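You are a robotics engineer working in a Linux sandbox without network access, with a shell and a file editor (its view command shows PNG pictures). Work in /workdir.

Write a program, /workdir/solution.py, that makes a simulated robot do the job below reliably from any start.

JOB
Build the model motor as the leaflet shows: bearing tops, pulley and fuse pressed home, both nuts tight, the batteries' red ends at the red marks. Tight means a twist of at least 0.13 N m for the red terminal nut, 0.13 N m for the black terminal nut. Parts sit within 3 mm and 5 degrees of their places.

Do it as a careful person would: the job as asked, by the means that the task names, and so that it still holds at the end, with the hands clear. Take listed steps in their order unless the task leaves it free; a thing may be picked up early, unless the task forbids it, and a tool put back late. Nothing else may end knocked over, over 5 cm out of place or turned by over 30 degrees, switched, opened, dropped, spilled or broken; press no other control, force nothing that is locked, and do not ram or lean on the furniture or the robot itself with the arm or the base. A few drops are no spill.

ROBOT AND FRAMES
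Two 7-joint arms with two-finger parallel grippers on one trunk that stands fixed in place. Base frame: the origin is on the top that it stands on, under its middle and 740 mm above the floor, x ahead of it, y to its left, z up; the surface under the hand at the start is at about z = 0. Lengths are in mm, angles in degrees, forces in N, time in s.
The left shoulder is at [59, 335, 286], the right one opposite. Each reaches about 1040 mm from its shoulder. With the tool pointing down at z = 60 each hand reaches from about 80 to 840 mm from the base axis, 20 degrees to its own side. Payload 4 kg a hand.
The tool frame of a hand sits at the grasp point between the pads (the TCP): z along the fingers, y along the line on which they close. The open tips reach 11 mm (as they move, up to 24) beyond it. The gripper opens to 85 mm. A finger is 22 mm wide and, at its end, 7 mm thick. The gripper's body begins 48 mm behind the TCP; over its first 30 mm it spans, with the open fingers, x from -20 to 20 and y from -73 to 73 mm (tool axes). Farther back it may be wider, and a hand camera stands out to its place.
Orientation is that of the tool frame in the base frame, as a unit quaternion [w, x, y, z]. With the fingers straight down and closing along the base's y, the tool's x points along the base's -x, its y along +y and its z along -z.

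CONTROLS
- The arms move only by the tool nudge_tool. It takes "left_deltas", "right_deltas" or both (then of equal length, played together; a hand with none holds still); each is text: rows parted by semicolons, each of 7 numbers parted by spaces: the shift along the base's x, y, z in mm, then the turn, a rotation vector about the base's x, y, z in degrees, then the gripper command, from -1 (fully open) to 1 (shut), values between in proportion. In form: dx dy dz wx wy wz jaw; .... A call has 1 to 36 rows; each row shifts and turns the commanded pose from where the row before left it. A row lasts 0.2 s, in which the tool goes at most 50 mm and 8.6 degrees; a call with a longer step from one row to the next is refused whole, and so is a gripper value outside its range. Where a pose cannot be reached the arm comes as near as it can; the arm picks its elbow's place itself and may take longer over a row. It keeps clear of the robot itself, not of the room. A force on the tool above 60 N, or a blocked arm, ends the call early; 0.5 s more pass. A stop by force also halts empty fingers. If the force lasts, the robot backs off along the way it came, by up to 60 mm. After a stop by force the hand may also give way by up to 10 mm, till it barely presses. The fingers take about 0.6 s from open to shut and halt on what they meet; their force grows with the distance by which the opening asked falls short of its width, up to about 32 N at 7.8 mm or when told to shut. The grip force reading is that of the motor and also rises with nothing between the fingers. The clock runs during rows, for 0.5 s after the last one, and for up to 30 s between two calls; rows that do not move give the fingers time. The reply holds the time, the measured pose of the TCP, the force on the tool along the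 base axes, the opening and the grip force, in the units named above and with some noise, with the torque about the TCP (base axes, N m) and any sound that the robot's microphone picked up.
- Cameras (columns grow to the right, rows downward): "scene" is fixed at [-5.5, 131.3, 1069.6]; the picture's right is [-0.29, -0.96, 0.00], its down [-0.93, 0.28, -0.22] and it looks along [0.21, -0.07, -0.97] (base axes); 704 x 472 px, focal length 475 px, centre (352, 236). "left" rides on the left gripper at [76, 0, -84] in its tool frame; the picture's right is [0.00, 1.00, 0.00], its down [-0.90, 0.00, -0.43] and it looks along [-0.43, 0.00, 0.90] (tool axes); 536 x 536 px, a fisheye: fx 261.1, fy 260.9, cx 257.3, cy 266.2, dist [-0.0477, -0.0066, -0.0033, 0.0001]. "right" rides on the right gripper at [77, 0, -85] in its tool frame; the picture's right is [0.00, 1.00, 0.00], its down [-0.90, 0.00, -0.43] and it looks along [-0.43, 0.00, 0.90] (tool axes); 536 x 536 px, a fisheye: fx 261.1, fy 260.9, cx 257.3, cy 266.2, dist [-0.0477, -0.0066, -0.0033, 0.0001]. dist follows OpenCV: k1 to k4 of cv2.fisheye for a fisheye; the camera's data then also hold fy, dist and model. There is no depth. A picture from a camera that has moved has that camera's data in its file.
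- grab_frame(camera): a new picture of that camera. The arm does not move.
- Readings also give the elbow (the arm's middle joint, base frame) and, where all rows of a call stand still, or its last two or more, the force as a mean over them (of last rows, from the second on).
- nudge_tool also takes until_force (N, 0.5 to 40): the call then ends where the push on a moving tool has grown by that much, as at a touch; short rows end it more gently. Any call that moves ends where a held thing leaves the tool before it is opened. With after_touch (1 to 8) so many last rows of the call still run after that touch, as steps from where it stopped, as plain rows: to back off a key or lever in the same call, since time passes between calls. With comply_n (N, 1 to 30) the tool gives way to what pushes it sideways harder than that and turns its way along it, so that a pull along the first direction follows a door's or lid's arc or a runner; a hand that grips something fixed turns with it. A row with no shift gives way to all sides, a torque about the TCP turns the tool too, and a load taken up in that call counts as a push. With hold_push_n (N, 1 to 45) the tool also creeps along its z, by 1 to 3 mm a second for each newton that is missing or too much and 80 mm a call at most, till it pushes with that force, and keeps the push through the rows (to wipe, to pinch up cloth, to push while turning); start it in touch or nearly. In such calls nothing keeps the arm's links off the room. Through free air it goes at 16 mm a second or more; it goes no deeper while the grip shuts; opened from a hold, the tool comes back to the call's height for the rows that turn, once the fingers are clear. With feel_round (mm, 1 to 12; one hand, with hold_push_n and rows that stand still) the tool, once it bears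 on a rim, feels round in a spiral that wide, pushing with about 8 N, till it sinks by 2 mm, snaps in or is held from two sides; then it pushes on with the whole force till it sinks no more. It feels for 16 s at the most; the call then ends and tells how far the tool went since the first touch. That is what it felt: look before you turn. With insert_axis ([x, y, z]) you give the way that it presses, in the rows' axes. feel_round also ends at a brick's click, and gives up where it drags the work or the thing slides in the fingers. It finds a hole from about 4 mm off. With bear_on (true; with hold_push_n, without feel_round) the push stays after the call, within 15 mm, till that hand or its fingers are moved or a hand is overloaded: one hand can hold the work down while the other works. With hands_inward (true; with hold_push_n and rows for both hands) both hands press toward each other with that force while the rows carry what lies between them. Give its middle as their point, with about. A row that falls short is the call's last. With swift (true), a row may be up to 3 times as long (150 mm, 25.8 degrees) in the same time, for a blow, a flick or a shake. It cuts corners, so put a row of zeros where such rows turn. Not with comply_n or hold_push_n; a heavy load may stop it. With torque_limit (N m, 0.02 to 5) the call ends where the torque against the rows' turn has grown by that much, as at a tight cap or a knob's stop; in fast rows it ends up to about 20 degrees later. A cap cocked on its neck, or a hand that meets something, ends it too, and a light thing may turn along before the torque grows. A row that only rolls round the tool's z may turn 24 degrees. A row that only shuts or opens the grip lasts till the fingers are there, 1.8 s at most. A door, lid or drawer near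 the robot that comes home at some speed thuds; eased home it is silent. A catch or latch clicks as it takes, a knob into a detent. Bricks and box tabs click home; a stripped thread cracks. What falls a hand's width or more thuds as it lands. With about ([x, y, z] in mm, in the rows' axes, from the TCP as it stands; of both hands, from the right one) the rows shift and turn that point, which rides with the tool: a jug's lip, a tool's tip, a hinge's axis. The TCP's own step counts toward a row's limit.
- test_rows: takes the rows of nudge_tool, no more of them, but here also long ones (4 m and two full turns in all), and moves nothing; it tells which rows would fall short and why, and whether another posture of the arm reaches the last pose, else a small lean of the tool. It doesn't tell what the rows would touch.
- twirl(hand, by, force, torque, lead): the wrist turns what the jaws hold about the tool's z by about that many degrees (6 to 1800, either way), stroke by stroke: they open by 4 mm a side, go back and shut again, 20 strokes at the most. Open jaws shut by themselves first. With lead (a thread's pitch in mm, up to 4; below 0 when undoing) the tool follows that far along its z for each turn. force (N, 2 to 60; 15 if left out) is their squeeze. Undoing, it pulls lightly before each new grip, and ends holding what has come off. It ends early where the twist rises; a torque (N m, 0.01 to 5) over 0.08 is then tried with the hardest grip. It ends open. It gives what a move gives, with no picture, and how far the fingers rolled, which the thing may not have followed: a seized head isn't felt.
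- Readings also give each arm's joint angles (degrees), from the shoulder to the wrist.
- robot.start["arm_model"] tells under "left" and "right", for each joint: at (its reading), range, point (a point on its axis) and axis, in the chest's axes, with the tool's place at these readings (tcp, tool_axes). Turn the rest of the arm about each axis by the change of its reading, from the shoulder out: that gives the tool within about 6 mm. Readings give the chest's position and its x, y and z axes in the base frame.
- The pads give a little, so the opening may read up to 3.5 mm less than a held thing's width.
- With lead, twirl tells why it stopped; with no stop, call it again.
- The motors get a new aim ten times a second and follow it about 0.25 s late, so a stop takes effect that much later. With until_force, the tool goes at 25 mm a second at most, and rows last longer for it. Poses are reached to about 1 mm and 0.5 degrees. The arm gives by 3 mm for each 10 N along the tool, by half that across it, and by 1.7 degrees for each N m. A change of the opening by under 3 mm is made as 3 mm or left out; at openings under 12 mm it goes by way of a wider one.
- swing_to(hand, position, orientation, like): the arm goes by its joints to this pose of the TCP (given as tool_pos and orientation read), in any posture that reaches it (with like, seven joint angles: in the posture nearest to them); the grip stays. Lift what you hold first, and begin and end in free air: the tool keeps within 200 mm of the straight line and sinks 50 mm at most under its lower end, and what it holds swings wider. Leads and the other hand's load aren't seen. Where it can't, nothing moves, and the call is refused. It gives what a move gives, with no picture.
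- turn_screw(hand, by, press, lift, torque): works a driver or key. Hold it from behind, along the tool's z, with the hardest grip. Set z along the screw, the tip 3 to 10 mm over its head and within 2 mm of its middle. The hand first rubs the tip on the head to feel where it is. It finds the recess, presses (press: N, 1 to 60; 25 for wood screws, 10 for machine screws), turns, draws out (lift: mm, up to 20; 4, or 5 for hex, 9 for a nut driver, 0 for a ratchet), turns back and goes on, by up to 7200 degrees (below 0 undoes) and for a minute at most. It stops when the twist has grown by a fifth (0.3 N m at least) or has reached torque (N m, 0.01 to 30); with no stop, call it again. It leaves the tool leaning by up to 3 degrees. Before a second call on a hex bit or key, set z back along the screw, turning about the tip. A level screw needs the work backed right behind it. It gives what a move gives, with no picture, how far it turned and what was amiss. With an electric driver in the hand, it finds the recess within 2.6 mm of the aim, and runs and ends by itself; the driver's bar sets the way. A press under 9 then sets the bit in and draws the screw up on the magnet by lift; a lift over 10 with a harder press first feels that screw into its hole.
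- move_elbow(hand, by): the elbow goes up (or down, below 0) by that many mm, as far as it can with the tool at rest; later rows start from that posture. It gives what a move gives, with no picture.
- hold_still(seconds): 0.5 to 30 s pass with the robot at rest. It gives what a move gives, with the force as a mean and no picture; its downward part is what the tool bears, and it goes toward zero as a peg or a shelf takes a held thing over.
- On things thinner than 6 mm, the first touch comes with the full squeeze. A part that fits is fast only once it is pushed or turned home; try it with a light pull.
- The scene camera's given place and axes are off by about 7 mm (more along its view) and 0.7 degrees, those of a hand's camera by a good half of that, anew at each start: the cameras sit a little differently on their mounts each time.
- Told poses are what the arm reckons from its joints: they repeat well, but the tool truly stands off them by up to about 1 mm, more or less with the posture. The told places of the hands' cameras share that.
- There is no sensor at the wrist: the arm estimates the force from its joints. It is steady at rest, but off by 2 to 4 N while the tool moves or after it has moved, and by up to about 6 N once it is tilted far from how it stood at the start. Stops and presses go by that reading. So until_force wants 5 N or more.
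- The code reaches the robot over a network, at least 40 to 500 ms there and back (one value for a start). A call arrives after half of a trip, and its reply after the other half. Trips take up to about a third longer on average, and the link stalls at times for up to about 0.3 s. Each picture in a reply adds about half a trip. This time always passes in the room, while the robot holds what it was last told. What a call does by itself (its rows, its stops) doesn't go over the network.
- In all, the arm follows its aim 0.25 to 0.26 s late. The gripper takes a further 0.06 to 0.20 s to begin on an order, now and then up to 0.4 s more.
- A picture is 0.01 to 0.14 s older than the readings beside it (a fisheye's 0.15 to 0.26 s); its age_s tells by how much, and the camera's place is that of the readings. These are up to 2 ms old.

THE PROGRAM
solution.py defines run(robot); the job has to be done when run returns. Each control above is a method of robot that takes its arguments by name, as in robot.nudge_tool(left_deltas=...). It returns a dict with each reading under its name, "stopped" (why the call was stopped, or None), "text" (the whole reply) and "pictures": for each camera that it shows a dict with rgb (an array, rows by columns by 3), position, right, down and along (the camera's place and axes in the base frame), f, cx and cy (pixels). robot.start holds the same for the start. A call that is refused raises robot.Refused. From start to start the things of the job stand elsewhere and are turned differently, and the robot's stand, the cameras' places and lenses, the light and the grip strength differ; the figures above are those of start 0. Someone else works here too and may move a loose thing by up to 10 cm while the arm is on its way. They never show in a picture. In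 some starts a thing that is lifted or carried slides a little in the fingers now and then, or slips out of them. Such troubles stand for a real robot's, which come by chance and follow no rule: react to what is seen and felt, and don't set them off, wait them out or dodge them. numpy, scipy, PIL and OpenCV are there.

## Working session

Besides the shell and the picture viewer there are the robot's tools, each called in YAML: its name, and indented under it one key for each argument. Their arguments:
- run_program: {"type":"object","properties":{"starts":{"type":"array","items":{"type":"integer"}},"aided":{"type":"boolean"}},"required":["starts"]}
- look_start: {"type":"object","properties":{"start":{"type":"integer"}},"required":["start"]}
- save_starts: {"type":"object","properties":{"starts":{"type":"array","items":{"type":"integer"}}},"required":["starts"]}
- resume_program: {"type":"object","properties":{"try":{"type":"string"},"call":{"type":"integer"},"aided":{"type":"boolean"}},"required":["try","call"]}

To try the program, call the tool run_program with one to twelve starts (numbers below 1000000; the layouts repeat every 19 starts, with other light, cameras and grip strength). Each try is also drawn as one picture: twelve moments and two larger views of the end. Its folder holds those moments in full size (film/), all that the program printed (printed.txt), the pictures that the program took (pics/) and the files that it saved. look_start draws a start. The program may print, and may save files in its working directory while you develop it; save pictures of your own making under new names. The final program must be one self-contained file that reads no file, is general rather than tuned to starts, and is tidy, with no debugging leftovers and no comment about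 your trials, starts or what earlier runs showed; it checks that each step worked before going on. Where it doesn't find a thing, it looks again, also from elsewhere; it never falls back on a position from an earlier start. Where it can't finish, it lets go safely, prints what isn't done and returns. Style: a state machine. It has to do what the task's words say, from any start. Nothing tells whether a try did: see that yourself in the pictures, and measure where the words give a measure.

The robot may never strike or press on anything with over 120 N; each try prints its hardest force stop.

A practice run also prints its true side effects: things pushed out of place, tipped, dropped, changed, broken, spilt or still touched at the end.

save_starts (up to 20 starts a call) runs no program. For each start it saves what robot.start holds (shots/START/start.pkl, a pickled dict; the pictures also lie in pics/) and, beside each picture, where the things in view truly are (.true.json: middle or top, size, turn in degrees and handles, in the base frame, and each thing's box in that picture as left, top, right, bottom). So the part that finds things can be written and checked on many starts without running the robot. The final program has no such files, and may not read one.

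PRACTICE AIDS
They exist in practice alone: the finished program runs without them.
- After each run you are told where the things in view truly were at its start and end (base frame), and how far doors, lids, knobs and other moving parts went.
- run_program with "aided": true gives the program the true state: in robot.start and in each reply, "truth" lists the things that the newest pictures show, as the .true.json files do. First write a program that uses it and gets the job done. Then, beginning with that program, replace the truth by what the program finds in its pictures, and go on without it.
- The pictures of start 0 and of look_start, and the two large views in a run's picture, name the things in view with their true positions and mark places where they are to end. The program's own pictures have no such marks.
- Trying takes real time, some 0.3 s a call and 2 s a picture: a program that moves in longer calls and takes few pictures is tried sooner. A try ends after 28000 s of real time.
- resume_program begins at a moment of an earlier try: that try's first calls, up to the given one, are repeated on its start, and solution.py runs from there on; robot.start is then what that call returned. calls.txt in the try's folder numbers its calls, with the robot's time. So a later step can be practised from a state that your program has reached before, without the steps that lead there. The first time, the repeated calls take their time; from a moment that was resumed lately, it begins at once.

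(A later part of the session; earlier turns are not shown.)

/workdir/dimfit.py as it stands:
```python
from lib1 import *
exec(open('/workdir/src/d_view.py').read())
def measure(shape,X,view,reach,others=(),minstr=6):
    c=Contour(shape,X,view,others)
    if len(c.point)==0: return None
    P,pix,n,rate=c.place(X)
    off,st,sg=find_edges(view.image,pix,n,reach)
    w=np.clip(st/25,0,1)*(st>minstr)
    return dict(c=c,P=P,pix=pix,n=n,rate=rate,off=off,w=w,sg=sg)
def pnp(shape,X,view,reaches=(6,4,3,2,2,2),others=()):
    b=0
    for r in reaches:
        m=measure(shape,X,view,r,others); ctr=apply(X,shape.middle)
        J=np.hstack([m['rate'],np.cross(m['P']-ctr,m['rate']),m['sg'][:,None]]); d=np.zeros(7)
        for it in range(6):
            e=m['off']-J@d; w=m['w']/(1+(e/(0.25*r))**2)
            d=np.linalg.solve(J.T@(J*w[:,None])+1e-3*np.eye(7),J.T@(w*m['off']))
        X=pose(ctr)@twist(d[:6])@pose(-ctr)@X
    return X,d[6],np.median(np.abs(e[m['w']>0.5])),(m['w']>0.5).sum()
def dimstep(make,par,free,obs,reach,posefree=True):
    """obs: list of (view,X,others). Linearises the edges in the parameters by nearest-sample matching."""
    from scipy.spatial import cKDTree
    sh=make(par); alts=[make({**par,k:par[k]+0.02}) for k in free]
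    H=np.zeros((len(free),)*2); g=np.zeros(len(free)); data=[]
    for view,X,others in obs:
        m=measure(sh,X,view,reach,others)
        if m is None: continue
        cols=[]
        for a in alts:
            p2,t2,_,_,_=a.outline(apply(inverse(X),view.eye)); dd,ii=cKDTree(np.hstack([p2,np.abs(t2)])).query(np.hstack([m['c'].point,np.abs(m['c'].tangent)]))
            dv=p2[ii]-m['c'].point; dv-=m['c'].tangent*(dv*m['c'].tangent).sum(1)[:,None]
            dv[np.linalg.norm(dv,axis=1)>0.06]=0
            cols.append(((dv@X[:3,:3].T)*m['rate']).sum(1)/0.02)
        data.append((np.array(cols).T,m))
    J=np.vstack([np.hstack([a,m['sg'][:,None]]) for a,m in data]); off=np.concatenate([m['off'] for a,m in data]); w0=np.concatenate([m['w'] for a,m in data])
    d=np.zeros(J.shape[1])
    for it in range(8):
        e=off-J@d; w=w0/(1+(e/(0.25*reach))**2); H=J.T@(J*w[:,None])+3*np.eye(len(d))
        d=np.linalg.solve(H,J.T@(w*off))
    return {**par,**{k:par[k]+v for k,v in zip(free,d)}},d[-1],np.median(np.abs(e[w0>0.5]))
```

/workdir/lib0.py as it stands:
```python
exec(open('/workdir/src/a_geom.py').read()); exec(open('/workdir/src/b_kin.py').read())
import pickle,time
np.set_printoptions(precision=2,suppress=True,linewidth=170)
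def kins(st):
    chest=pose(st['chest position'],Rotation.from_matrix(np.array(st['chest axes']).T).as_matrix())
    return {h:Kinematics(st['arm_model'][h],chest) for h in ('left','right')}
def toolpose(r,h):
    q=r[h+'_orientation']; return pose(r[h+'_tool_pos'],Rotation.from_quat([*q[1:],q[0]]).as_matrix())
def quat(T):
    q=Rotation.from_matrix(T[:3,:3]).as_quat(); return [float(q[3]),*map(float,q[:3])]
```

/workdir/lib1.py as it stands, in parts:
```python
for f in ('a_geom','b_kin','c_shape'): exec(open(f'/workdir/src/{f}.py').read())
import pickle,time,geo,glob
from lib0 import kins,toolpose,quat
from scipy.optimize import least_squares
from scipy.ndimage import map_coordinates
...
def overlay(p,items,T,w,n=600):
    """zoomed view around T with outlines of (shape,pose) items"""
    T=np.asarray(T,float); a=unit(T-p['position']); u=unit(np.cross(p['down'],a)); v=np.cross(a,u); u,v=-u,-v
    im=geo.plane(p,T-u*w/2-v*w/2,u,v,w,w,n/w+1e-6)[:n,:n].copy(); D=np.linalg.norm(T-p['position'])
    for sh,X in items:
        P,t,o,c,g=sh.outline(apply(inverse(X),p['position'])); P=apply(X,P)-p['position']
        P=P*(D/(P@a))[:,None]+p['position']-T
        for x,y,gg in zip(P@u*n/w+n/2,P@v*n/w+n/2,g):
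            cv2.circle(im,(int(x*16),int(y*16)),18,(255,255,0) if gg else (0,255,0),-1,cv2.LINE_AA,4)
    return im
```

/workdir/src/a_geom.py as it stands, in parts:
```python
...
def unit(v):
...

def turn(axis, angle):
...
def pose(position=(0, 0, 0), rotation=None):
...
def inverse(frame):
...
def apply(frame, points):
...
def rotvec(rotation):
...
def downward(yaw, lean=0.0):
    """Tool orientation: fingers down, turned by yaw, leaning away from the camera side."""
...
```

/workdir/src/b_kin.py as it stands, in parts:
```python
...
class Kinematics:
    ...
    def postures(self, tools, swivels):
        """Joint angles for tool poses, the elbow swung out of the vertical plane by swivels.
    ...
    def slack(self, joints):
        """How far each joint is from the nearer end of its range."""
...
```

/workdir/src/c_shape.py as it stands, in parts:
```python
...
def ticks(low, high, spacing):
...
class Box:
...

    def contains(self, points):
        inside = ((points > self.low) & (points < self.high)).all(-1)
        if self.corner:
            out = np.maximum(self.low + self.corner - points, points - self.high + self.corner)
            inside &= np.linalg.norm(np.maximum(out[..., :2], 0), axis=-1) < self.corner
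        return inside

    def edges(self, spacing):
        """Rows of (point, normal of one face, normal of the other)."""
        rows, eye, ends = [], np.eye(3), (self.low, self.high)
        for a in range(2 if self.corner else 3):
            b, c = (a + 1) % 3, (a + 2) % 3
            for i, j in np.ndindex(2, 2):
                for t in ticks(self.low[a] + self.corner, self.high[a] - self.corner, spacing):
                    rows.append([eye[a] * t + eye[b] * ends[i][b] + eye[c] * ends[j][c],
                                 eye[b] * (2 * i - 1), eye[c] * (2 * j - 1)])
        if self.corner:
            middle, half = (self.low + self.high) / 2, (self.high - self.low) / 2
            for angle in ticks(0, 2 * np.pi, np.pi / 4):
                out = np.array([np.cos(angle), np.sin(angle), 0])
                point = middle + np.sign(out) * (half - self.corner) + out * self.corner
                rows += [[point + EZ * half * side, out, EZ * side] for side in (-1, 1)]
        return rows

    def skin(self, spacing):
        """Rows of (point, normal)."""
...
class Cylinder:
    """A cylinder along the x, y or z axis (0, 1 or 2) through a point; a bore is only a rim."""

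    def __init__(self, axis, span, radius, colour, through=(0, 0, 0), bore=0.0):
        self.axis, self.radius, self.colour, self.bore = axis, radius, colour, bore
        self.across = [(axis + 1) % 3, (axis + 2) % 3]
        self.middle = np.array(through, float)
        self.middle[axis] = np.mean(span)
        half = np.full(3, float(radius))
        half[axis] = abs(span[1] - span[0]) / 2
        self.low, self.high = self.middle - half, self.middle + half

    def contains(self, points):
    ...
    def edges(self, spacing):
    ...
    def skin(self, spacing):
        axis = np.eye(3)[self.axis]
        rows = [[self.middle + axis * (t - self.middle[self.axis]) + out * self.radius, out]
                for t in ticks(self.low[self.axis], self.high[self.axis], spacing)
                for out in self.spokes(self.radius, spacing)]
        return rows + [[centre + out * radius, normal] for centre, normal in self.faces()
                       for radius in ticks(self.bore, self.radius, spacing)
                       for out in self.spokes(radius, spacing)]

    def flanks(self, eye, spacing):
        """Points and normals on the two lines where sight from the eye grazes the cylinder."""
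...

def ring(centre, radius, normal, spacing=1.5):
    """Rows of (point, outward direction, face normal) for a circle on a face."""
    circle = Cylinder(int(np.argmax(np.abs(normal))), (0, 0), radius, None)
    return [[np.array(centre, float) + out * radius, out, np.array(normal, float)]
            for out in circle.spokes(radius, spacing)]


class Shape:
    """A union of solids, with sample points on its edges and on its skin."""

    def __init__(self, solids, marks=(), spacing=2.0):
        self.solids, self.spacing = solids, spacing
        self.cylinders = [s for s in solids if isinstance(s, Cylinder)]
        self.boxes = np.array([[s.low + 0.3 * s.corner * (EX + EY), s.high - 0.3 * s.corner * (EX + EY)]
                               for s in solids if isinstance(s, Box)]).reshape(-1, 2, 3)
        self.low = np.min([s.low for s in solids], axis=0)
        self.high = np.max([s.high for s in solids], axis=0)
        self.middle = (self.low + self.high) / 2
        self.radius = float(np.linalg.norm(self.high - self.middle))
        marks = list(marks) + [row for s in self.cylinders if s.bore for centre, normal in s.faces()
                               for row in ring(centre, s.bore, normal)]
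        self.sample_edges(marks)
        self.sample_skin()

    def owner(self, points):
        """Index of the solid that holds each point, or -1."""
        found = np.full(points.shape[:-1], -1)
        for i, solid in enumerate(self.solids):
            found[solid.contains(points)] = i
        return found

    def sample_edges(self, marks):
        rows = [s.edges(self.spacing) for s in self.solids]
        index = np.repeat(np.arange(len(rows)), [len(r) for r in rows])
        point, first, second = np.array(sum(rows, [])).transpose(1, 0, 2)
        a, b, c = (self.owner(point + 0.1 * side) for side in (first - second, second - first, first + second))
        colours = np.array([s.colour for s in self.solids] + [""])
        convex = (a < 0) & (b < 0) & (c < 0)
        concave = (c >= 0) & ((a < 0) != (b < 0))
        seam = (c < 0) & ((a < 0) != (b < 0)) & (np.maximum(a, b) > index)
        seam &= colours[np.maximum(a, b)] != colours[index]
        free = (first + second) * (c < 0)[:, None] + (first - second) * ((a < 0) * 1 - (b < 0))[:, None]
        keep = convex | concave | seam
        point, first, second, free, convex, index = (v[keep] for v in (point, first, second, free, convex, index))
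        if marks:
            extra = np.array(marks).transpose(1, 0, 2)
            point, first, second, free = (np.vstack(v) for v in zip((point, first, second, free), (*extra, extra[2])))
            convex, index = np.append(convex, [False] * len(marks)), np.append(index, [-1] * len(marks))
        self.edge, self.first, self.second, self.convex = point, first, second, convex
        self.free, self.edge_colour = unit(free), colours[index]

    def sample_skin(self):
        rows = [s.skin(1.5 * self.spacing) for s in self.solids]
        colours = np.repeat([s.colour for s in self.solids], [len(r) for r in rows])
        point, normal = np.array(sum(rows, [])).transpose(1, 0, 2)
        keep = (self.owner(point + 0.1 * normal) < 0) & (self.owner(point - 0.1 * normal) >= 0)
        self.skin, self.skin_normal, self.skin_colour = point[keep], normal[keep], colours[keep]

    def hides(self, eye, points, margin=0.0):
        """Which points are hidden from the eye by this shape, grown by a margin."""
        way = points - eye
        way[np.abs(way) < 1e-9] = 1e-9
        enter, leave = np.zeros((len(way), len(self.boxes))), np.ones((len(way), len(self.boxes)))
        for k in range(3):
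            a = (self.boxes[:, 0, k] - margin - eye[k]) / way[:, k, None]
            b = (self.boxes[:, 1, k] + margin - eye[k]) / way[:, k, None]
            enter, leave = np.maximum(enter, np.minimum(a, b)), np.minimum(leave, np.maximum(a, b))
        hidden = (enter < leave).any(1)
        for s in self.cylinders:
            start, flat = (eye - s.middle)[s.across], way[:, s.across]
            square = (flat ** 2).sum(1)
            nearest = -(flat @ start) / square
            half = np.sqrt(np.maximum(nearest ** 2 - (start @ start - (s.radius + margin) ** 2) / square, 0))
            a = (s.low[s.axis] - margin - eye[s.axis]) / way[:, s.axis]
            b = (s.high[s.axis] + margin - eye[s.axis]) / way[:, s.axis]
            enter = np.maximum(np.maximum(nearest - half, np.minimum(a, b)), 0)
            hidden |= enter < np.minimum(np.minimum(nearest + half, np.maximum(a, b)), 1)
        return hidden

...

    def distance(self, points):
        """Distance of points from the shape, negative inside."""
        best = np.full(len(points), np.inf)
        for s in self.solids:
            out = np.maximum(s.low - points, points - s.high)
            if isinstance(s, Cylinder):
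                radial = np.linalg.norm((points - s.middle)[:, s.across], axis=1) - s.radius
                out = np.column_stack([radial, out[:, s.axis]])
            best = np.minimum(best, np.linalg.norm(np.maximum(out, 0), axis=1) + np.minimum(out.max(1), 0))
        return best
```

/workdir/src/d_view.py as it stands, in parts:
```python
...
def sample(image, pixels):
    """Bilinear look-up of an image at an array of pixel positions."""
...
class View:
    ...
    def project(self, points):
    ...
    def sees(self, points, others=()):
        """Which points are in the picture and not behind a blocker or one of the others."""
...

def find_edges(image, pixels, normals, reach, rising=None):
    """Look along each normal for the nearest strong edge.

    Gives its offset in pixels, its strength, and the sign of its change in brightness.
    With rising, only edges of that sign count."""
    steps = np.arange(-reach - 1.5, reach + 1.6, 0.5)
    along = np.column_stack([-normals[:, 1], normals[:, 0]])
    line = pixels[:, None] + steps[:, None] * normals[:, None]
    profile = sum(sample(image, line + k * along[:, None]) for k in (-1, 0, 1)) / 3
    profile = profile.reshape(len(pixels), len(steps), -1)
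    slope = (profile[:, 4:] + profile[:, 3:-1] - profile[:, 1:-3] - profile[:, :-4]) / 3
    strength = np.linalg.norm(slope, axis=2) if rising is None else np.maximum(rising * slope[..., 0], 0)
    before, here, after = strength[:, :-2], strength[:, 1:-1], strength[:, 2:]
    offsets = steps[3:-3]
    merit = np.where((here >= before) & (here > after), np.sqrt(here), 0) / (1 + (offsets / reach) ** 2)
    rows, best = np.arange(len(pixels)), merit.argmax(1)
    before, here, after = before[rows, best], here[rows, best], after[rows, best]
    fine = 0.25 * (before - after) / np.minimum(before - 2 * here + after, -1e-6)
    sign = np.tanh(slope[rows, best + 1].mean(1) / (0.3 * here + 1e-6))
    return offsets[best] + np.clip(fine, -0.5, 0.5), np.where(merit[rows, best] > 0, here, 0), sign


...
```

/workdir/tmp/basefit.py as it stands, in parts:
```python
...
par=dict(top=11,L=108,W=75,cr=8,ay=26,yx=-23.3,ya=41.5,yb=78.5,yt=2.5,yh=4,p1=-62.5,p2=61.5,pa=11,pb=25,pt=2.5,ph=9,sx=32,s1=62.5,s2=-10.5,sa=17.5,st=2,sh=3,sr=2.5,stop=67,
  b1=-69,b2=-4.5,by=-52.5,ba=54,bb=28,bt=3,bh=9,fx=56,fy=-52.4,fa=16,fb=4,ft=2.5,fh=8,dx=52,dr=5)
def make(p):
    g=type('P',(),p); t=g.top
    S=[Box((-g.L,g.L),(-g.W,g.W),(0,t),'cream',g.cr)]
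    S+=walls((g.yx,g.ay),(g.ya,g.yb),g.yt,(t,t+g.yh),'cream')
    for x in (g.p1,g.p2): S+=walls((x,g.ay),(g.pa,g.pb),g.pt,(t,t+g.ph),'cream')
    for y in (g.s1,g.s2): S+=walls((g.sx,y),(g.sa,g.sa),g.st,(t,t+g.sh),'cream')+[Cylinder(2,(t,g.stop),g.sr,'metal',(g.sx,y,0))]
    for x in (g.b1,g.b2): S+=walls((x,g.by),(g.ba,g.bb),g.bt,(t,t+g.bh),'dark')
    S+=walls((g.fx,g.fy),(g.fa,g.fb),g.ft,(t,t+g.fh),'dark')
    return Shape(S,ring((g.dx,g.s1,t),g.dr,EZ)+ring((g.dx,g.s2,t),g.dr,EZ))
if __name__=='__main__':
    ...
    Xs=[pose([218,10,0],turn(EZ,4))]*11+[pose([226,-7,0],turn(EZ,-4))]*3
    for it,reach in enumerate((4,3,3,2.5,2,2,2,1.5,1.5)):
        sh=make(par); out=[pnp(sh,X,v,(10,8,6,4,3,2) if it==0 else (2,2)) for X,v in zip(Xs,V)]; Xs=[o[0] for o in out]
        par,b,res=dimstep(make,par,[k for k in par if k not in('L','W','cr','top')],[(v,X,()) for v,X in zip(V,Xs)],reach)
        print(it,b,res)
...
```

View /workdir/tmp/a.jpg

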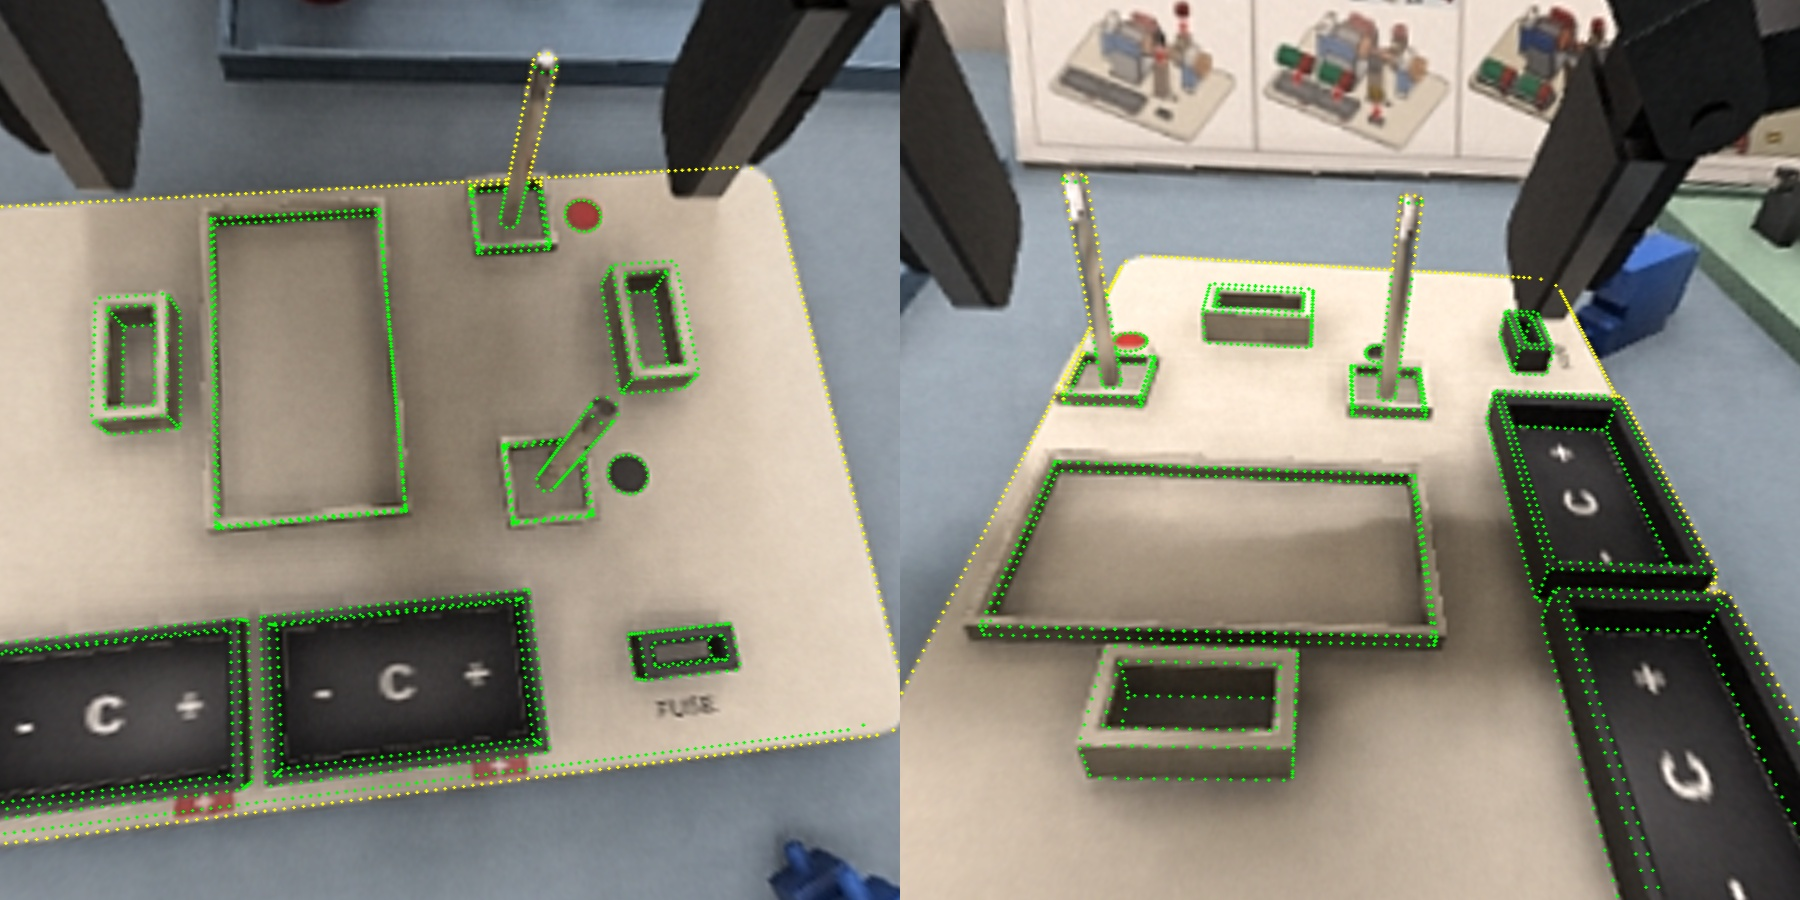

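```bash
cd /workdir; python3 - <<'EOF'
s=open('src/c_shape.py').read()
a=s.index("    def hides(self"); b=s.index("    def distance(self")
s=s[:a]+'''    def entries(self, eye, way, margin=0.0):
        """For rays eye + t * way: the t at which each enters each solid (inf if it does not),
        and the axis of the flat face that it enters by (3 for a cylinder's side)."""
        way = np.where(np.abs(way) < 1e-9, 1e-9, way)
        near, far = [], []
        for k in range(3):
            a = (self.bounds[:, 0, k] - margin - eye[k]) / way[:, k, None]
            b = (self.bounds[:, 1, k] + margin - eye[k]) / way[:, k, None]
            near.append(np.minimum(a, b))
            far.append(np.maximum(a, b))
        enter = np.maximum(np.maximum(near[0], near[1]), near[2])
        leave = np.minimum(np.minimum(far[0], far[1]), far[2])
        face = np.where(enter == near[0], 0, np.where(enter == near[1], 1, 2))
        for i, s in enumerate(self.solids):
            if isinstance(s, Cylinder):
                start, flat = (eye - s.middle)[s.across], way[:, s.across]
                square = (flat ** 2).sum(1)
                nearest = -(flat @ start) / square
                half = np.sqrt(np.maximum(nearest ** 2 - (start @ start - (s.radius + margin) ** 2) / square, 0))
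                face[nearest - half > enter[:, i], i] = 3
                enter[:, i] = np.maximum(enter[:, i], nearest - half)
                leave[:, i] = np.minimum(leave[:, i], nearest + half)
            elif s.corner:
                inside = eye + way * (enter[:, i] + 0.3 * np.minimum(leave[:, i] - enter[:, i], 0.005))[:, None]
                middle = eye + way * ((enter[:, i] + leave[:, i]) / 2)[:, None]
                leave[~(s.contains(inside, margin) | s.contains(middle, margin)), i] = -1
        return np.where((enter < leave) & (leave > 0), enter, np.inf), face

    def hides(self, eye, points, margin=0.0):
        """Which points are hidden from the eye by this shape, grown by a margin."""
        return self.entries(eye, points - eye, margin)[0].min(1) < 1

    def cast(self, eye, points):
        """Colour and normal of the surface seen in the direction of each point ('' for none)."""
        way = points - eye
        enter, face = self.entries(eye, way)
        rows, first = np.arange(len(way)), enter.argmin(1)
        enter, face = enter[rows, first], face[rows, first]
        hit = np.isfinite(enter)
        normal = -np.sign(way) * np.vstack([np.eye(3), np.zeros(3)])[face]
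        for i, s in enumerate(self.solids):
            side = hit & (first == i) & (face == 3)
            if side.any():
                normal[side] = unit((eye + enter[side, None] * way[side] - s.middle) * (np.arange(3) != s.axis))
        return np.where(hit, self.colours[first], ""), normal

    def outline(self, eye):
        """The edge samples seen from the eye: points, tangents and directions across the edge."""
        point, free, tangent = [self.edge], [self.free], [self.tangent]
        for s in self.solids:
            if isinstance(s, Cylinder):
                flank, normal = s.flanks(eye, self.spacing)
                point.append(flank)
                free.append(normal)
                tangent.append(np.tile(np.eye(3)[s.axis], (len(flank), 1)))
        point, free, tangent = map(np.concatenate, (point, free, tangent))
        seen = ~self.hides(eye, point + 0.1 * free)
        point, free, tangent = point[seen], free[seen], tangent[seen]
        across = unit(np.cross(tangent, point - eye))
        return point, tangent, across * np.where((across * free).sum(1) < 0, -1.0, 1.0)[:, None]

'''+s[b:]
s=s.replace('''        self.cylinders = [s for s in solids if isinstance(s, Cylinder)]
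        self.boxes = np.array([[s.low + 0.3 * s.corner * (EX + EY), s.high - 0.3 * s.corner * (EX + EY)]
                               for s in solids if isinstance(s, Box)]).reshape(-1, 2, 3)
        self.low = np.min([s.low for s in solids], axis=0)
        self.high = np.max([s.high for s in solids], axis=0)
''','''        self.colours = np.array([s.colour for s in solids])
        self.bounds = np.array([[s.low, s.high] for s in solids])
        self.low, self.high = self.bounds[:, 0].min(0), self.bounds[:, 1].max(0)
''')
a=s.index("        marks = list(marks)"); b=s.index("    def owner")
s=s[:a]+'''        self.sample_edges()
        self.sample_skin()

'''+s[b:]
s=s.replace("def __init__(self, solids, marks=(), spacing=2.0):","def __init__(self, solids, spacing=2.0):")
a=s.index("    def sample_edges"); b=s.index("    def sample_skin")
s=s[:a]+'''    def sample_edges(self):
        """Keep the samples where the union has a crease or a change of colour."""
        rows = [s.edges(self.spacing) for s in self.solids]
        index = np.repeat(np.arange(len(rows)), [len(r) for r in rows])
        point, first, second = np.array(sum(rows, [])).transpose(1, 0, 2)
        a, b, c = (self.owner(point + 0.1 * side) for side in (first - second, second - first, first + second))
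        convex = (a < 0) & (b < 0) & (c < 0)
        concave = (c >= 0) & ((a < 0) != (b < 0))
        seam = (c < 0) & ((a < 0) != (b < 0)) & (self.colours[np.maximum(a, b)] != self.colours[index])
        free = (first + second) * (c < 0)[:, None] + (first - second) * ((a < 0) * 1 - (b < 0))[:, None]
        keep = convex | concave | seam
        self.edge, self.tangent, self.free = point[keep], np.cross(first, second)[keep], unit(free)[keep]

'''+s[b:]
s=s.replace("        colours = np.repeat([s.colour for s in self.solids], [len(r) for r in rows])\n","")
s=s.replace("        keep = (self.owner(point + 0.1 * normal) < 0) & (self.owner(point - 0.1 * normal) >= 0)\n","        under = self.owner(point - 0.01 * normal)\n        keep = (self.owner(point + 0.01 * normal) < 0) & (under >= 0)\n")
s=s.replace("point[keep], normal[keep], colours[keep]","point[keep], normal[keep], self.colours[under[keep]]")
a=s.index("def ring("); b=s.index("class Shape")
s=s[:a]+'''def disc(centre, radius, normal, colour):
    """A round patch on a face: a printed dot or the mouth of a hole."""
    axis = int(np.argmax(np.abs(normal)))
    return Cylinder(axis, (centre[axis], centre[axis] + 0.04 * normal[axis]), radius, colour, centre)


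'''+s[b:]
s=s.replace('''    def contains(self, points):
        inside = ((points > self.low) & (points < self.high)).all(-1)''','''    def contains(self, points, margin=0.0):
        inside = ((points > self.low - margin) & (points < self.high + margin)).all(-1)''').replace("axis=-1) < self.corner\n","axis=-1) < self.corner + margin\n")
s=s.replace("through a point; a bore is only a rim.","through a point.").replace(", bore=0.0):","):").replace("self.colour, self.bore = axis, radius, colour, bore","self.colour = axis, radius, colour").replace("ticks(self.bore,","ticks(0,")
open('src/c_shape.py','w').write(s)

s=open('src/d_view.py').read()
a=s.index("def find_edges")
s=s[:a]+'''def find_edges(image, pixels, normals, expected, reach):
    """Look along each normal for the nearest strong change in the expected direction of colour.

    Gives its offset in pixels and its strength."""
    steps = np.arange(-reach - 1.5, reach + 1.6, 0.5)
    along = np.column_stack([-normals[:, 1], normals[:, 0]])
    line = pixels[:, None] + steps[:, None] * normals[:, None]
    profile = sum(sample(image, line + k * along[:, None]) for k in (-1, 0, 1)) / 3
    profile = (profile.reshape(len(pixels), len(steps), -1) * expected[:, None]).sum(2)
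    slope = np.maximum(profile[:, 4:] + profile[:, 3:-1] - profile[:, 1:-3] - profile[:, :-4], 0) / 3
    before, here, after = slope[:, :-2], slope[:, 1:-1], slope[:, 2:]
    offsets = steps[3:-3]
    merit = np.where((here >= before) & (here > after), np.sqrt(here), 0) / (1 + (offsets / reach) ** 2)
    rows, best = np.arange(len(pixels)), merit.argmax(1)
    before, here, after = before[rows, best], here[rows, best], after[rows, best]
    fine = 0.25 * (before - after) / np.minimum(before - 2 * here + after, -1e-6)
    return offsets[best] + np.clip(fine, -0.5, 0.5), np.where(merit[rows, best] > 0, here, 0)


def shade(normals, frame):
    """Rough brightness of faces that are lit from above."""
    return 0.58 + 0.42 * np.maximum(normals @ frame[2, :3], -0.3)


class Contour:
    """The edges of a shape that one view should show at about a given pose."""

    def __init__(self, shape, frame, view, others=()):
        eye = apply(inverse(frame), view.eye)
        point, tangent, across = shape.outline(eye)
        keep = view.sees(apply(frame, point + 0.6 * across), others)
        self.view, self.point, self.tangent, self.across = view, point[keep], tangent[keep], across[keep]
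        self.sides = [shape.cast(eye, self.point + s * self.across) for s in (-0.3, 0.3)]
        facing = (unit(eye - shape.skin) * shape.skin_normal).sum(1) > 0.2
        facing[facing] = ~shape.hides(eye, (shape.skin + 0.1 * shape.skin_normal)[facing])
        facing[facing] = view.sees(apply(frame, shape.skin[facing]), others)
        self.skin, self.skin_normal, self.skin_colour = (
            v[facing] for v in (shape.skin, shape.skin_normal, shape.skin_colour))

    def place(self, frame):
        """Points in space, their pixels, the normals in the picture, and the pixels that each
        point moves along its normal for a shift along x, y and z."""
        points = apply(frame, self.point)
        pixels = self.view.project(points)
        rates = (self.view.project(points[:, None] + 0.1 * np.eye(3)) - pixels[:, None]) / 0.1
        along, across = (np.einsum("nk,nkp->np", v @ frame[:3, :3].T, rates) for v in (self.tangent, self.across))
        normals = unit(np.column_stack([-along[:, 1], along[:, 0]]))
        normals *= np.where((normals * across).sum(1) < 0, -1.0, 1.0)[:, None]
        return points, pixels, normals, np.einsum("nkp,np->nk", rates, normals)

    def contrast(self, frame, pixels, normals, reach):
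        """The change of colour to be expected across each edge.

        Matt faces take the colour that the picture shows for their material, shaded by their
        slope; background and shiny faces are read from the picture beside the edge."""
        image = self.view.image
        seen = sample(image, self.view.project(apply(frame, self.skin))) / shade(self.skin_normal, frame)[:, None]
        tones = []
        for sign, (colour, normal) in zip((-1, 1), self.sides):
            tone = sample(image, pixels + sign * (1 + reach) * normals)
            for name in set(self.skin_colour) - SHINY:
                material = np.median(seen[self.skin_colour == name], axis=0)
                tone[colour == name] = material * shade(normal[colour == name], frame)[:, None]
            tones.append(tone)
        return tones[1] - tones[0]

    def measure(self, frame, reach):
        """For each edge sample: its place, its rate in pixels per mm, its offset and its weight."""
        points, pixels, normals, rates = self.place(frame)
        contrast = self.contrast(frame, pixels, normals, reach)
        offsets, strength = find_edges(self.view.image, pixels, normals, unit(contrast), reach)
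        expected = np.clip(np.linalg.norm(contrast, axis=1) / 30 - 0.3, 0, 1)
        return points, rates, offsets, expected * np.clip(strength / 20 - 0.15, 0, 1), expected


SHINY = {"metal", "hole"}
'''
open('src/d_view.py','w').write(s)

s=open('lib1.py').read()
s=s.replace("P,t,o,c,g=sh.outline(apply(inverse(X),p['position'])); P=","P,t,o=sh.outline(apply(inverse(X),p['position'])); g=np.zeros(len(P)); P=")
open('lib1.py','w').write(s)
s=open('dimfit.py').read()
a=s.index("def measure"); b=s.index("def pnp")
s=s[:a]+'''def measure(shape,X,view,reach,others=(),c=None):
    c=c or Contour(shape,X,view,others)
    if len(c.point)==0: return None
    P,rate,off,w,ex=c.measure(X,reach)
    _,pix,n,_=c.place(X); sg=np.tanh(unit(c.contrast(X,pix,n,reach)).sum(1)*2)
    return dict(c=c,P=P,rate=rate,off=off,w=w,sg=sg)
'''+s[b:]
s=s.replace("p2,t2,_,_,_=","p2,t2,_=").replace("    b=0\n","    c=Contour(shape,X,view,others)\n").replace("measure(shape,X,view,r,others)","measure(shape,X,view,r,others,c)")
s=s.replace("p2,t2,_=a.outline(apply(inverse(X),view.eye)); dd,ii","p2,t2=alledges(a,apply(inverse(X),view.eye)); dd,ii")
s+='''
def alledges(a,eye):
    P=[a.edge];T=[a.tangent]
    for s in a.solids:
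        if isinstance(s,Cylinder):
            f,_=s.flanks(eye,a.spacing);P.append(f);T.append(np.tile(np.eye(3)[s.axis],(len(f),1)))
    return np.vstack(P),np.vstack(T)
'''
open('dimfit.py','w').write(s)
s=open('tmp/basefit.py').read()
s=s.replace("Shape(S,ring((g.dx,g.s1,t),g.dr,EZ)+ring((g.dx,g.s2,t),g.dr,EZ))","Shape(S+[disc((g.dx,g.s1,t),g.dr,EZ,'red'),disc((g.dx,g.s2,t),g.dr,EZ,'black')])").replace("(4,3,3,2.5,2,2,2,1.5,1.5)","(3,2.5,2,2,2,1.5)")
s=s.replace("b1=-69,b2=-4.5","b1=-68.2,b2=-6").replace("not in('L','W','cr','top')","not in('L','W','cr')")
open('tmp/basefit.py','w').write(s)
EOF
time python3 tmp/basefit.py
```

```text
0 0.1703150974438042 0.29350006410815116
1 0.21797634308488043 0.21338120215703082
2 0.21451493312887723 0.20458558444664277
3 0.20790092966404594 0.20480627254150655
4 0.19712093282201737 0.20285670990466656
5 0.16863677710513877 0.1941902430358877
{'top': 11.19, 'L': 108.0, 'W': 75.0, 'cr': 8.0, 'ay': 26.21, 'yx': -24.09, 'ya': 41.06, 'yb': 77.94, 'yt': 2.48, 'yh': 3.8, 'p1': -62.39, 'p2': 62.46, 'pa': 10.52, 'pb': 24.71, 'pt': 2.93, 'ph': 9.31, 'sx': 32.34, 's1': 62.47, 's2': -10.05, 'sa': 16.91, 'st': 2.48, 'sh': 3.93, 'sr': 2.21, 'stop': 64.07, 'b1': -68.45, 'b2': -6.01, 'by': -52.34, 'ba': 52.67, 'bb': 28.1, 'bt': 2.49, 'bh': 8.64, 'fx': 56.42, 'fy': -52.32, 'fa': 15.5, 'fb': 4.2, 'ft': 2.67, 'fh': 7.74, 'dx': 52.43, 'dr': 4.76}
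baseL0 [218.38   7.63   0.03] [-0.06  0.45  4.02] [   0.17    0.18 1402.  ]
baseL1 [219.44   8.84   0.  ] [-0.29  0.27  4.01] [   0.22    0.17 1393.  ]
baseL2 [219.17  10.24  -0.08] [-0.39 -0.06  4.04] [   0.27    0.22 1453.  ]
baseL3 [218.16  11.59  -0.02] [-0.1  -0.31  4.03] [   0.19    0.17 1405.  ]
baseL4 [216.59  11.42  -0.07] [ 0.18 -0.35  4.01] [   0.2    0.2 1315. ]
baseL5 [215.74  10.65  -0.2 ] [ 0.38 -0.15  4.05] [   0.18    0.23 1357.  ]
baseL6 [215.73   9.12  -0.05] [0.38 0.15 4.05] [   0.16    0.19 1248.  ]
baseLt0 [219.69  10.45   0.05] [-0.34 -0.    4.03] [   0.21    0.2  1506.  ]
baseLt1 [218.88  10.02   0.39] [-0.46 -0.14  4.04] [   0.21    0.23 1546.  ]
baseLt2 [218.86   9.84   0.6 ] [-0.27 -0.19  4.05] [   0.23    0.19 1027.  ]
baseLt3 [219.65   9.89   0.61] [-0.19  0.03  4.  ] [  0.15   0.14 965.  ]
baseLo0 [227.98  -4.18   0.81] [-0.36  0.05 -3.69] [   0.2     0.23 1451.  ]
baseLo1 [227.91  -9.05   0.58] [-0.16  0.45 -3.83] [   0.13    0.27 1451.  ]
baseR0 [226.52  -8.37   2.75] [ 0.11  0.11 -3.29] [   0.2     0.21 1383.  ]
real	0m36.633s
user	0m36.802s
sys	0m0.663s
```

View /workdir/tmp/a.jpg

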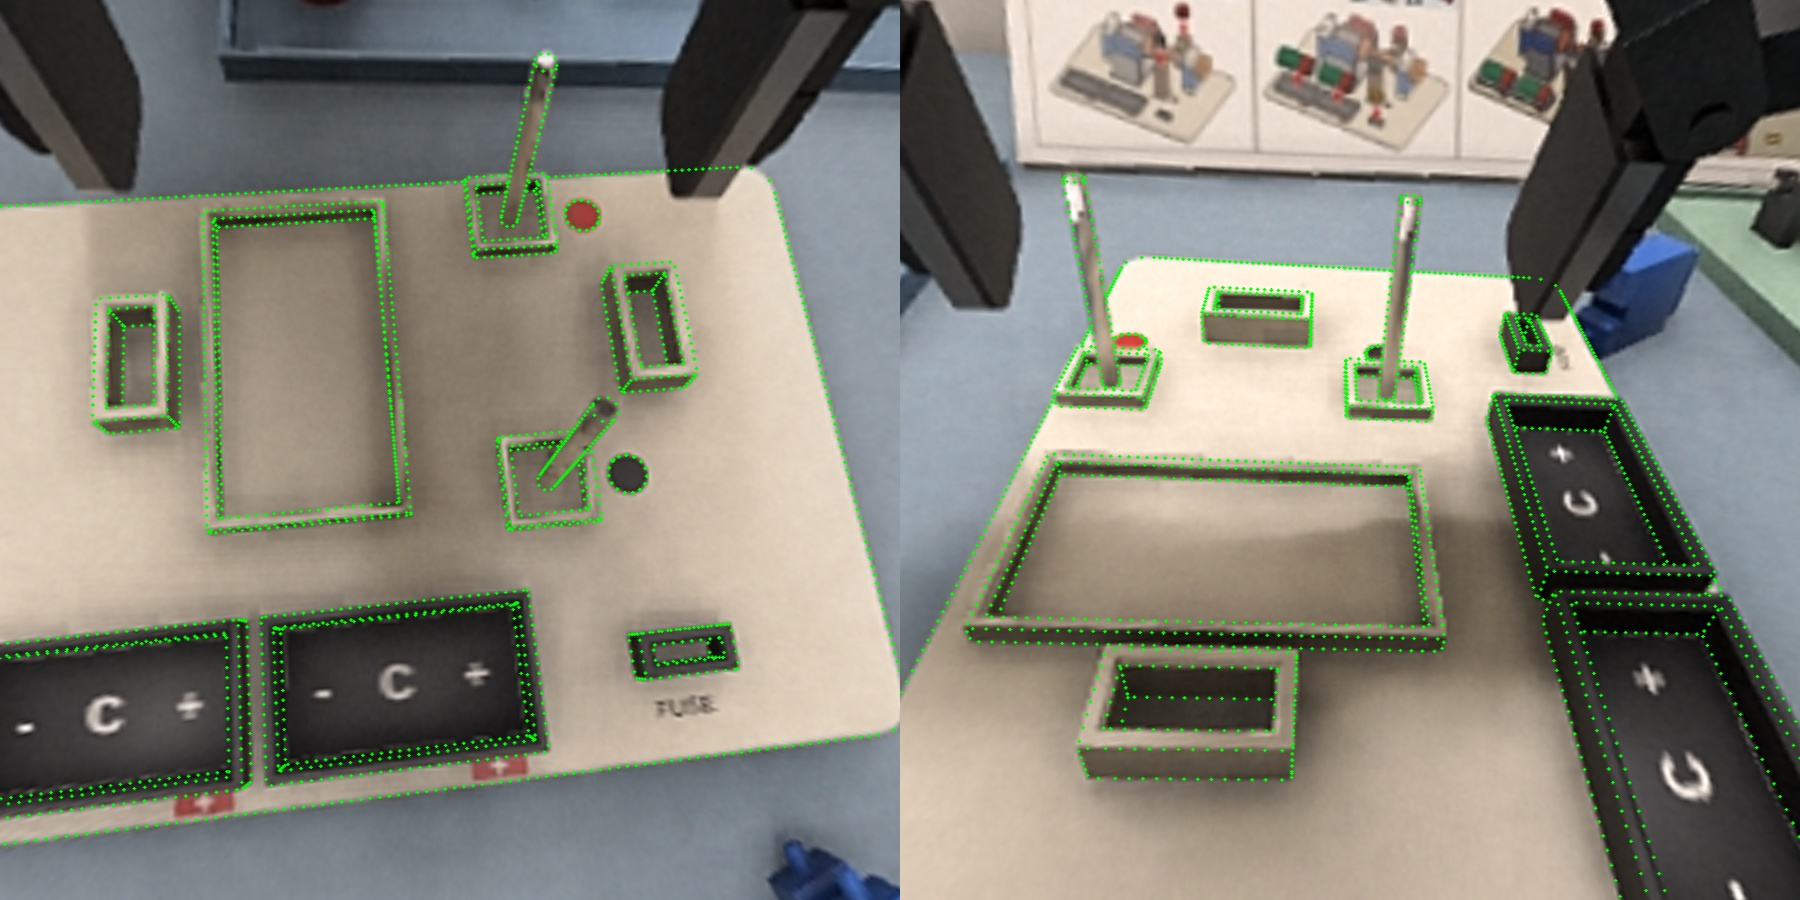

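```bash
cd /workdir; cat > exp.py <<'EOF'
from lib1 import *
class E:
    def __init__(s,robot):
        s.r=robot; s.last=robot.start; s.K=kins(robot.start) if 'arm_model' in robot.start else kins(geo.start(17)); s.jaw={'left':-1,'right':-1}; s.f=open('log.txt','w')
    def log(s,*a): print(*a,file=s.f,flush=True)
    def T(s,h): return toolpose(s.last,h)
    def q(s,h): return np.array(s.last[h+'_joint angles'])
    def swing(s,h,T,sw=(0,15,-15,30,-30)):
        Q=s.K[h].postures([T]*len(sw),sw); ok=[q for q in Q if np.isfinite(q).all() and s.K[h].slack(q).min()>1]
        if not ok: s.log('no ik',h,T[:3,3],Q[0]); return False
        try: s.last=s.r.swing_to(hand=h,position=[float(v) for v in T[:3,3]],orientation=quat(T),like=[float(v) for v in ok[0]])
        except s.r.Refused as e: s.log('refused',e,s.q(h),ok[0]); return False
        if s.last['stopped']: s.log('STOP',s.last['stopped'])
        return True
    def rows(s,h,rows,**k):
        txt='; '.join(' '.join('%.3f'%v for v in list(r)+[0]*(6-len(r))+[s.jaw[h]]) for r in rows)
        s.last=s.r.nudge_tool(**{h+'_deltas':txt},**k); return s.last
    def line(s,h,T,step=30,**k):
        T0=s.T(h); d=np.r_[T[:3,3]-T0[:3,3],rotvec(T[:3,:3]@T0[:3,:3].T)]; n=int(max(np.linalg.norm(d[:3])/step,np.linalg.norm(d[3:])/8))+1
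        return s.rows(h,[d/n]*n,**k)
    def grip(s,h,w):
        s.jaw[h]=float(np.clip(1-w/42.5,-1,1)); return s.rows(h,[[0,0,0]])
    def snap(s,h,name):
        s.last=s.r.hold_still(seconds=0.5); p=s.r.grab_frame(camera=h)['pictures'][h]
        p['hand']=h;p['T']=s.T(h);p['j']=s.q(h);p['r']={k:v for k,v in s.last.items() if k not in('pictures','text')}
        pickle.dump(p,open(name+'.pkl','wb')); return p
CAM=np.array([76.7,0,-85.3])
def viewpose(T,psi,ang,camz,lean=0):
    R=downward(psi,lean); cam=np.array([T[0],T[1],camz])-turn(EZ,psi)@np.array([np.tan(np.radians(ang))*(camz-T[2]),0,0])
    return pose(cam-R@CAM,R)
EOF
cat > solution.py <<'EOF'
import sys
sys.path.insert(0,'/workdir')
from exp import *
def run(robot):
    e=E(robot); B=np.array([218,10,14]); rng=np.random.default_rng(0)
    e.swing('right',pose([380,-420,250],downward(90)))
    e.swing('left',viewpose(B,90,15,200))
    e.snap('left','sm0')
    for i,d in enumerate([(0.3,0,0)]*5+[(-0.3,0,0)]*3+[(0,0.3,0)]*4):
        e.rows('left',[d]); e.snap('left',f'sm{i+1}')
    for i,d in enumerate([(0,0),(0.2,0),(0.2,0),(0.2,0),(-0.2,0),(0,0.2),(0,0.2),(0,-0.2),(0,0)]):
        e.rows('left',[(d[0],d[1],6),(0,0,0),(0,0,-3),(0,0,-3)]); e.snap('left',f'sd{i}')
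    k=0
    for psi in (0,70,140,210,280):
        for lean,ang,z in ((0,10,200),(25,40,170),(-25,-10,230)):
            if e.swing('left',viewpose(B,psi,ang,z,lean)): e.snap('left',f'cal{k}')
            k+=1
    e.swing('left',pose([140,30,120],downward(90))); e.grip('left',0)
    e.line('left',pose([130,30,50],downward(90))); e.rows('left',[(0,0,-1)]*25,until_force=6); e.last=robot.hold_still(seconds=0.5); e.log('plate',e.T('left')[:3,3],e.last['left_wrist_force'])
    e.line('left',pose([130,30,60],downward(90))); e.line('left',pose([130,120,60],downward(90))); e.line('left',pose([130,120,35],downward(90)))
    e.rows('left',[(0,0,-1)]*25,until_force=6); e.last=robot.hold_still(seconds=0.5); e.log('table',e.T('left')[:3,3],e.last['left_wrist_force'])
    e.line('left',pose([130,120,200],downward(90)))
    e.swing('left',pose([300,60,260],downward(90)))
    e.swing('right',pose([300,-130,340],downward(90,64.6)))
    for w in (85,60,40,20,0):
        e.grip('left',w); e.snap('right',f'gx{w}'); e.snap('left',f'own{w}')
    e.swing('left',pose([300,60,260],downward(180)))
    for w in (0,20,40,60,85):
        e.grip('left',w); e.snap('right',f'gy{w}')
EOF
python3 - <<'EOF'
import sys; sys.path.insert(0,'/workdir')
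from exp import *
T=pose([300,-130,340],downward(90,64.6)); print(apply(T,CAM), T[:3,2])
EOF
sed -i "s/e.swing('left',pose(\[300,60,260\],downward(90)))/e.swing('left',pose([300,30,260],downward(270)))/; s/pose(\[300,60,260\],downward(180))/pose([300,30,260],downward(180))/; s/pose(\[300,-130,340\],downward(90,64.6))/pose([300,-90,330],downward(90,64.6))/" solution.py
```

```text
[ 300.   -239.95  307.3 ] [ 0.    0.9  -0.43]
```

run_program:
  starts: [17]

```text
start 17: the program ran to its end; ended at 232 s after 163 calls; force stops 0; side effects: none; picture: runs/008_start17/film.png
truly, at the start (base frame, mm): motor base middle [218.0, 10.0, 34.0], turned 4.0 degrees; steel yoke middle [383.0, 178.0, 28.0], turned -90.0 degrees; red magnet middle [400.0, 221.0, 20.0], turned -7.0 degrees; blue magnet middle [281.0, 309.0, 20.0], turned 92.0 degrees; bearing post middle [242.0, 331.0, 31.0], turned 100.0 degrees; bearing post middle [313.0, -105.0, 16.0], turned 25.0 degrees; wound armature middle [393.0, -282.0, 29.0], turned -98.0 degrees; brush holder middle [253.0, -364.0, 29.0], turned -107.0 degrees; brush holder middle [234.0, -265.0, 29.0], turned -90.0 degrees; fat green battery middle [191.0, 175.0, 18.0], turned -74.0 degrees; fat green battery middle [72.0, 189.0, 13.0], turned -57.0 degrees; bearing top middle [254.0, 174.0, 11.0], turned 39.0 degrees; bearing top middle [334.0, -272.0, 11.0], turned -159.0 degrees; orange pulley middle [311.0, -367.0, 12.0], turned -95.0 degrees; red terminal nut middle [286.0, -325.0, 12.0], turned 89.0 degrees; black terminal nut middle [197.0, -299.0, 12.0], turned -23.0 degrees
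truly, at the end (base frame, mm): motor base middle [218.0, 10.0, 34.0], turned 4.0 degrees; steel yoke middle [383.0, 178.0, 28.0], turned -90.0 degrees; red magnet middle [400.0, 221.0, 20.0], turned -7.0 degrees; blue magnet middle [281.0, 309.0, 20.0], turned 92.0 degrees; bearing post middle [242.0, 331.0, 31.0], turned 100.0 degrees; bearing post middle [313.0, -105.0, 16.0], turned 25.0 degrees; wound armature middle [393.0, -282.0, 29.0], turned -98.0 degrees; brush holder middle [253.0, -364.0, 29.0], turned -107.0 degrees; brush holder middle [234.0, -265.0, 29.0], turned -90.0 degrees; fat green battery middle [191.0, 175.0, 18.0], turned -74.0 degrees; fat green battery middle [72.0, 189.0, 13.0], turned -57.0 degrees; bearing top middle [254.0, 174.0, 11.0], turned 39.0 degrees; bearing top middle [334.0, -272.0, 11.0], turned -159.0 degrees; orange pulley middle [311.0, -367.0, 12.0], turned -95.0 degrees; red terminal nut middle [286.0, -325.0, 12.0], turned 89.0 degrees; black terminal nut middle [197.0, -299.0, 12.0], turned -23.0 degrees
```

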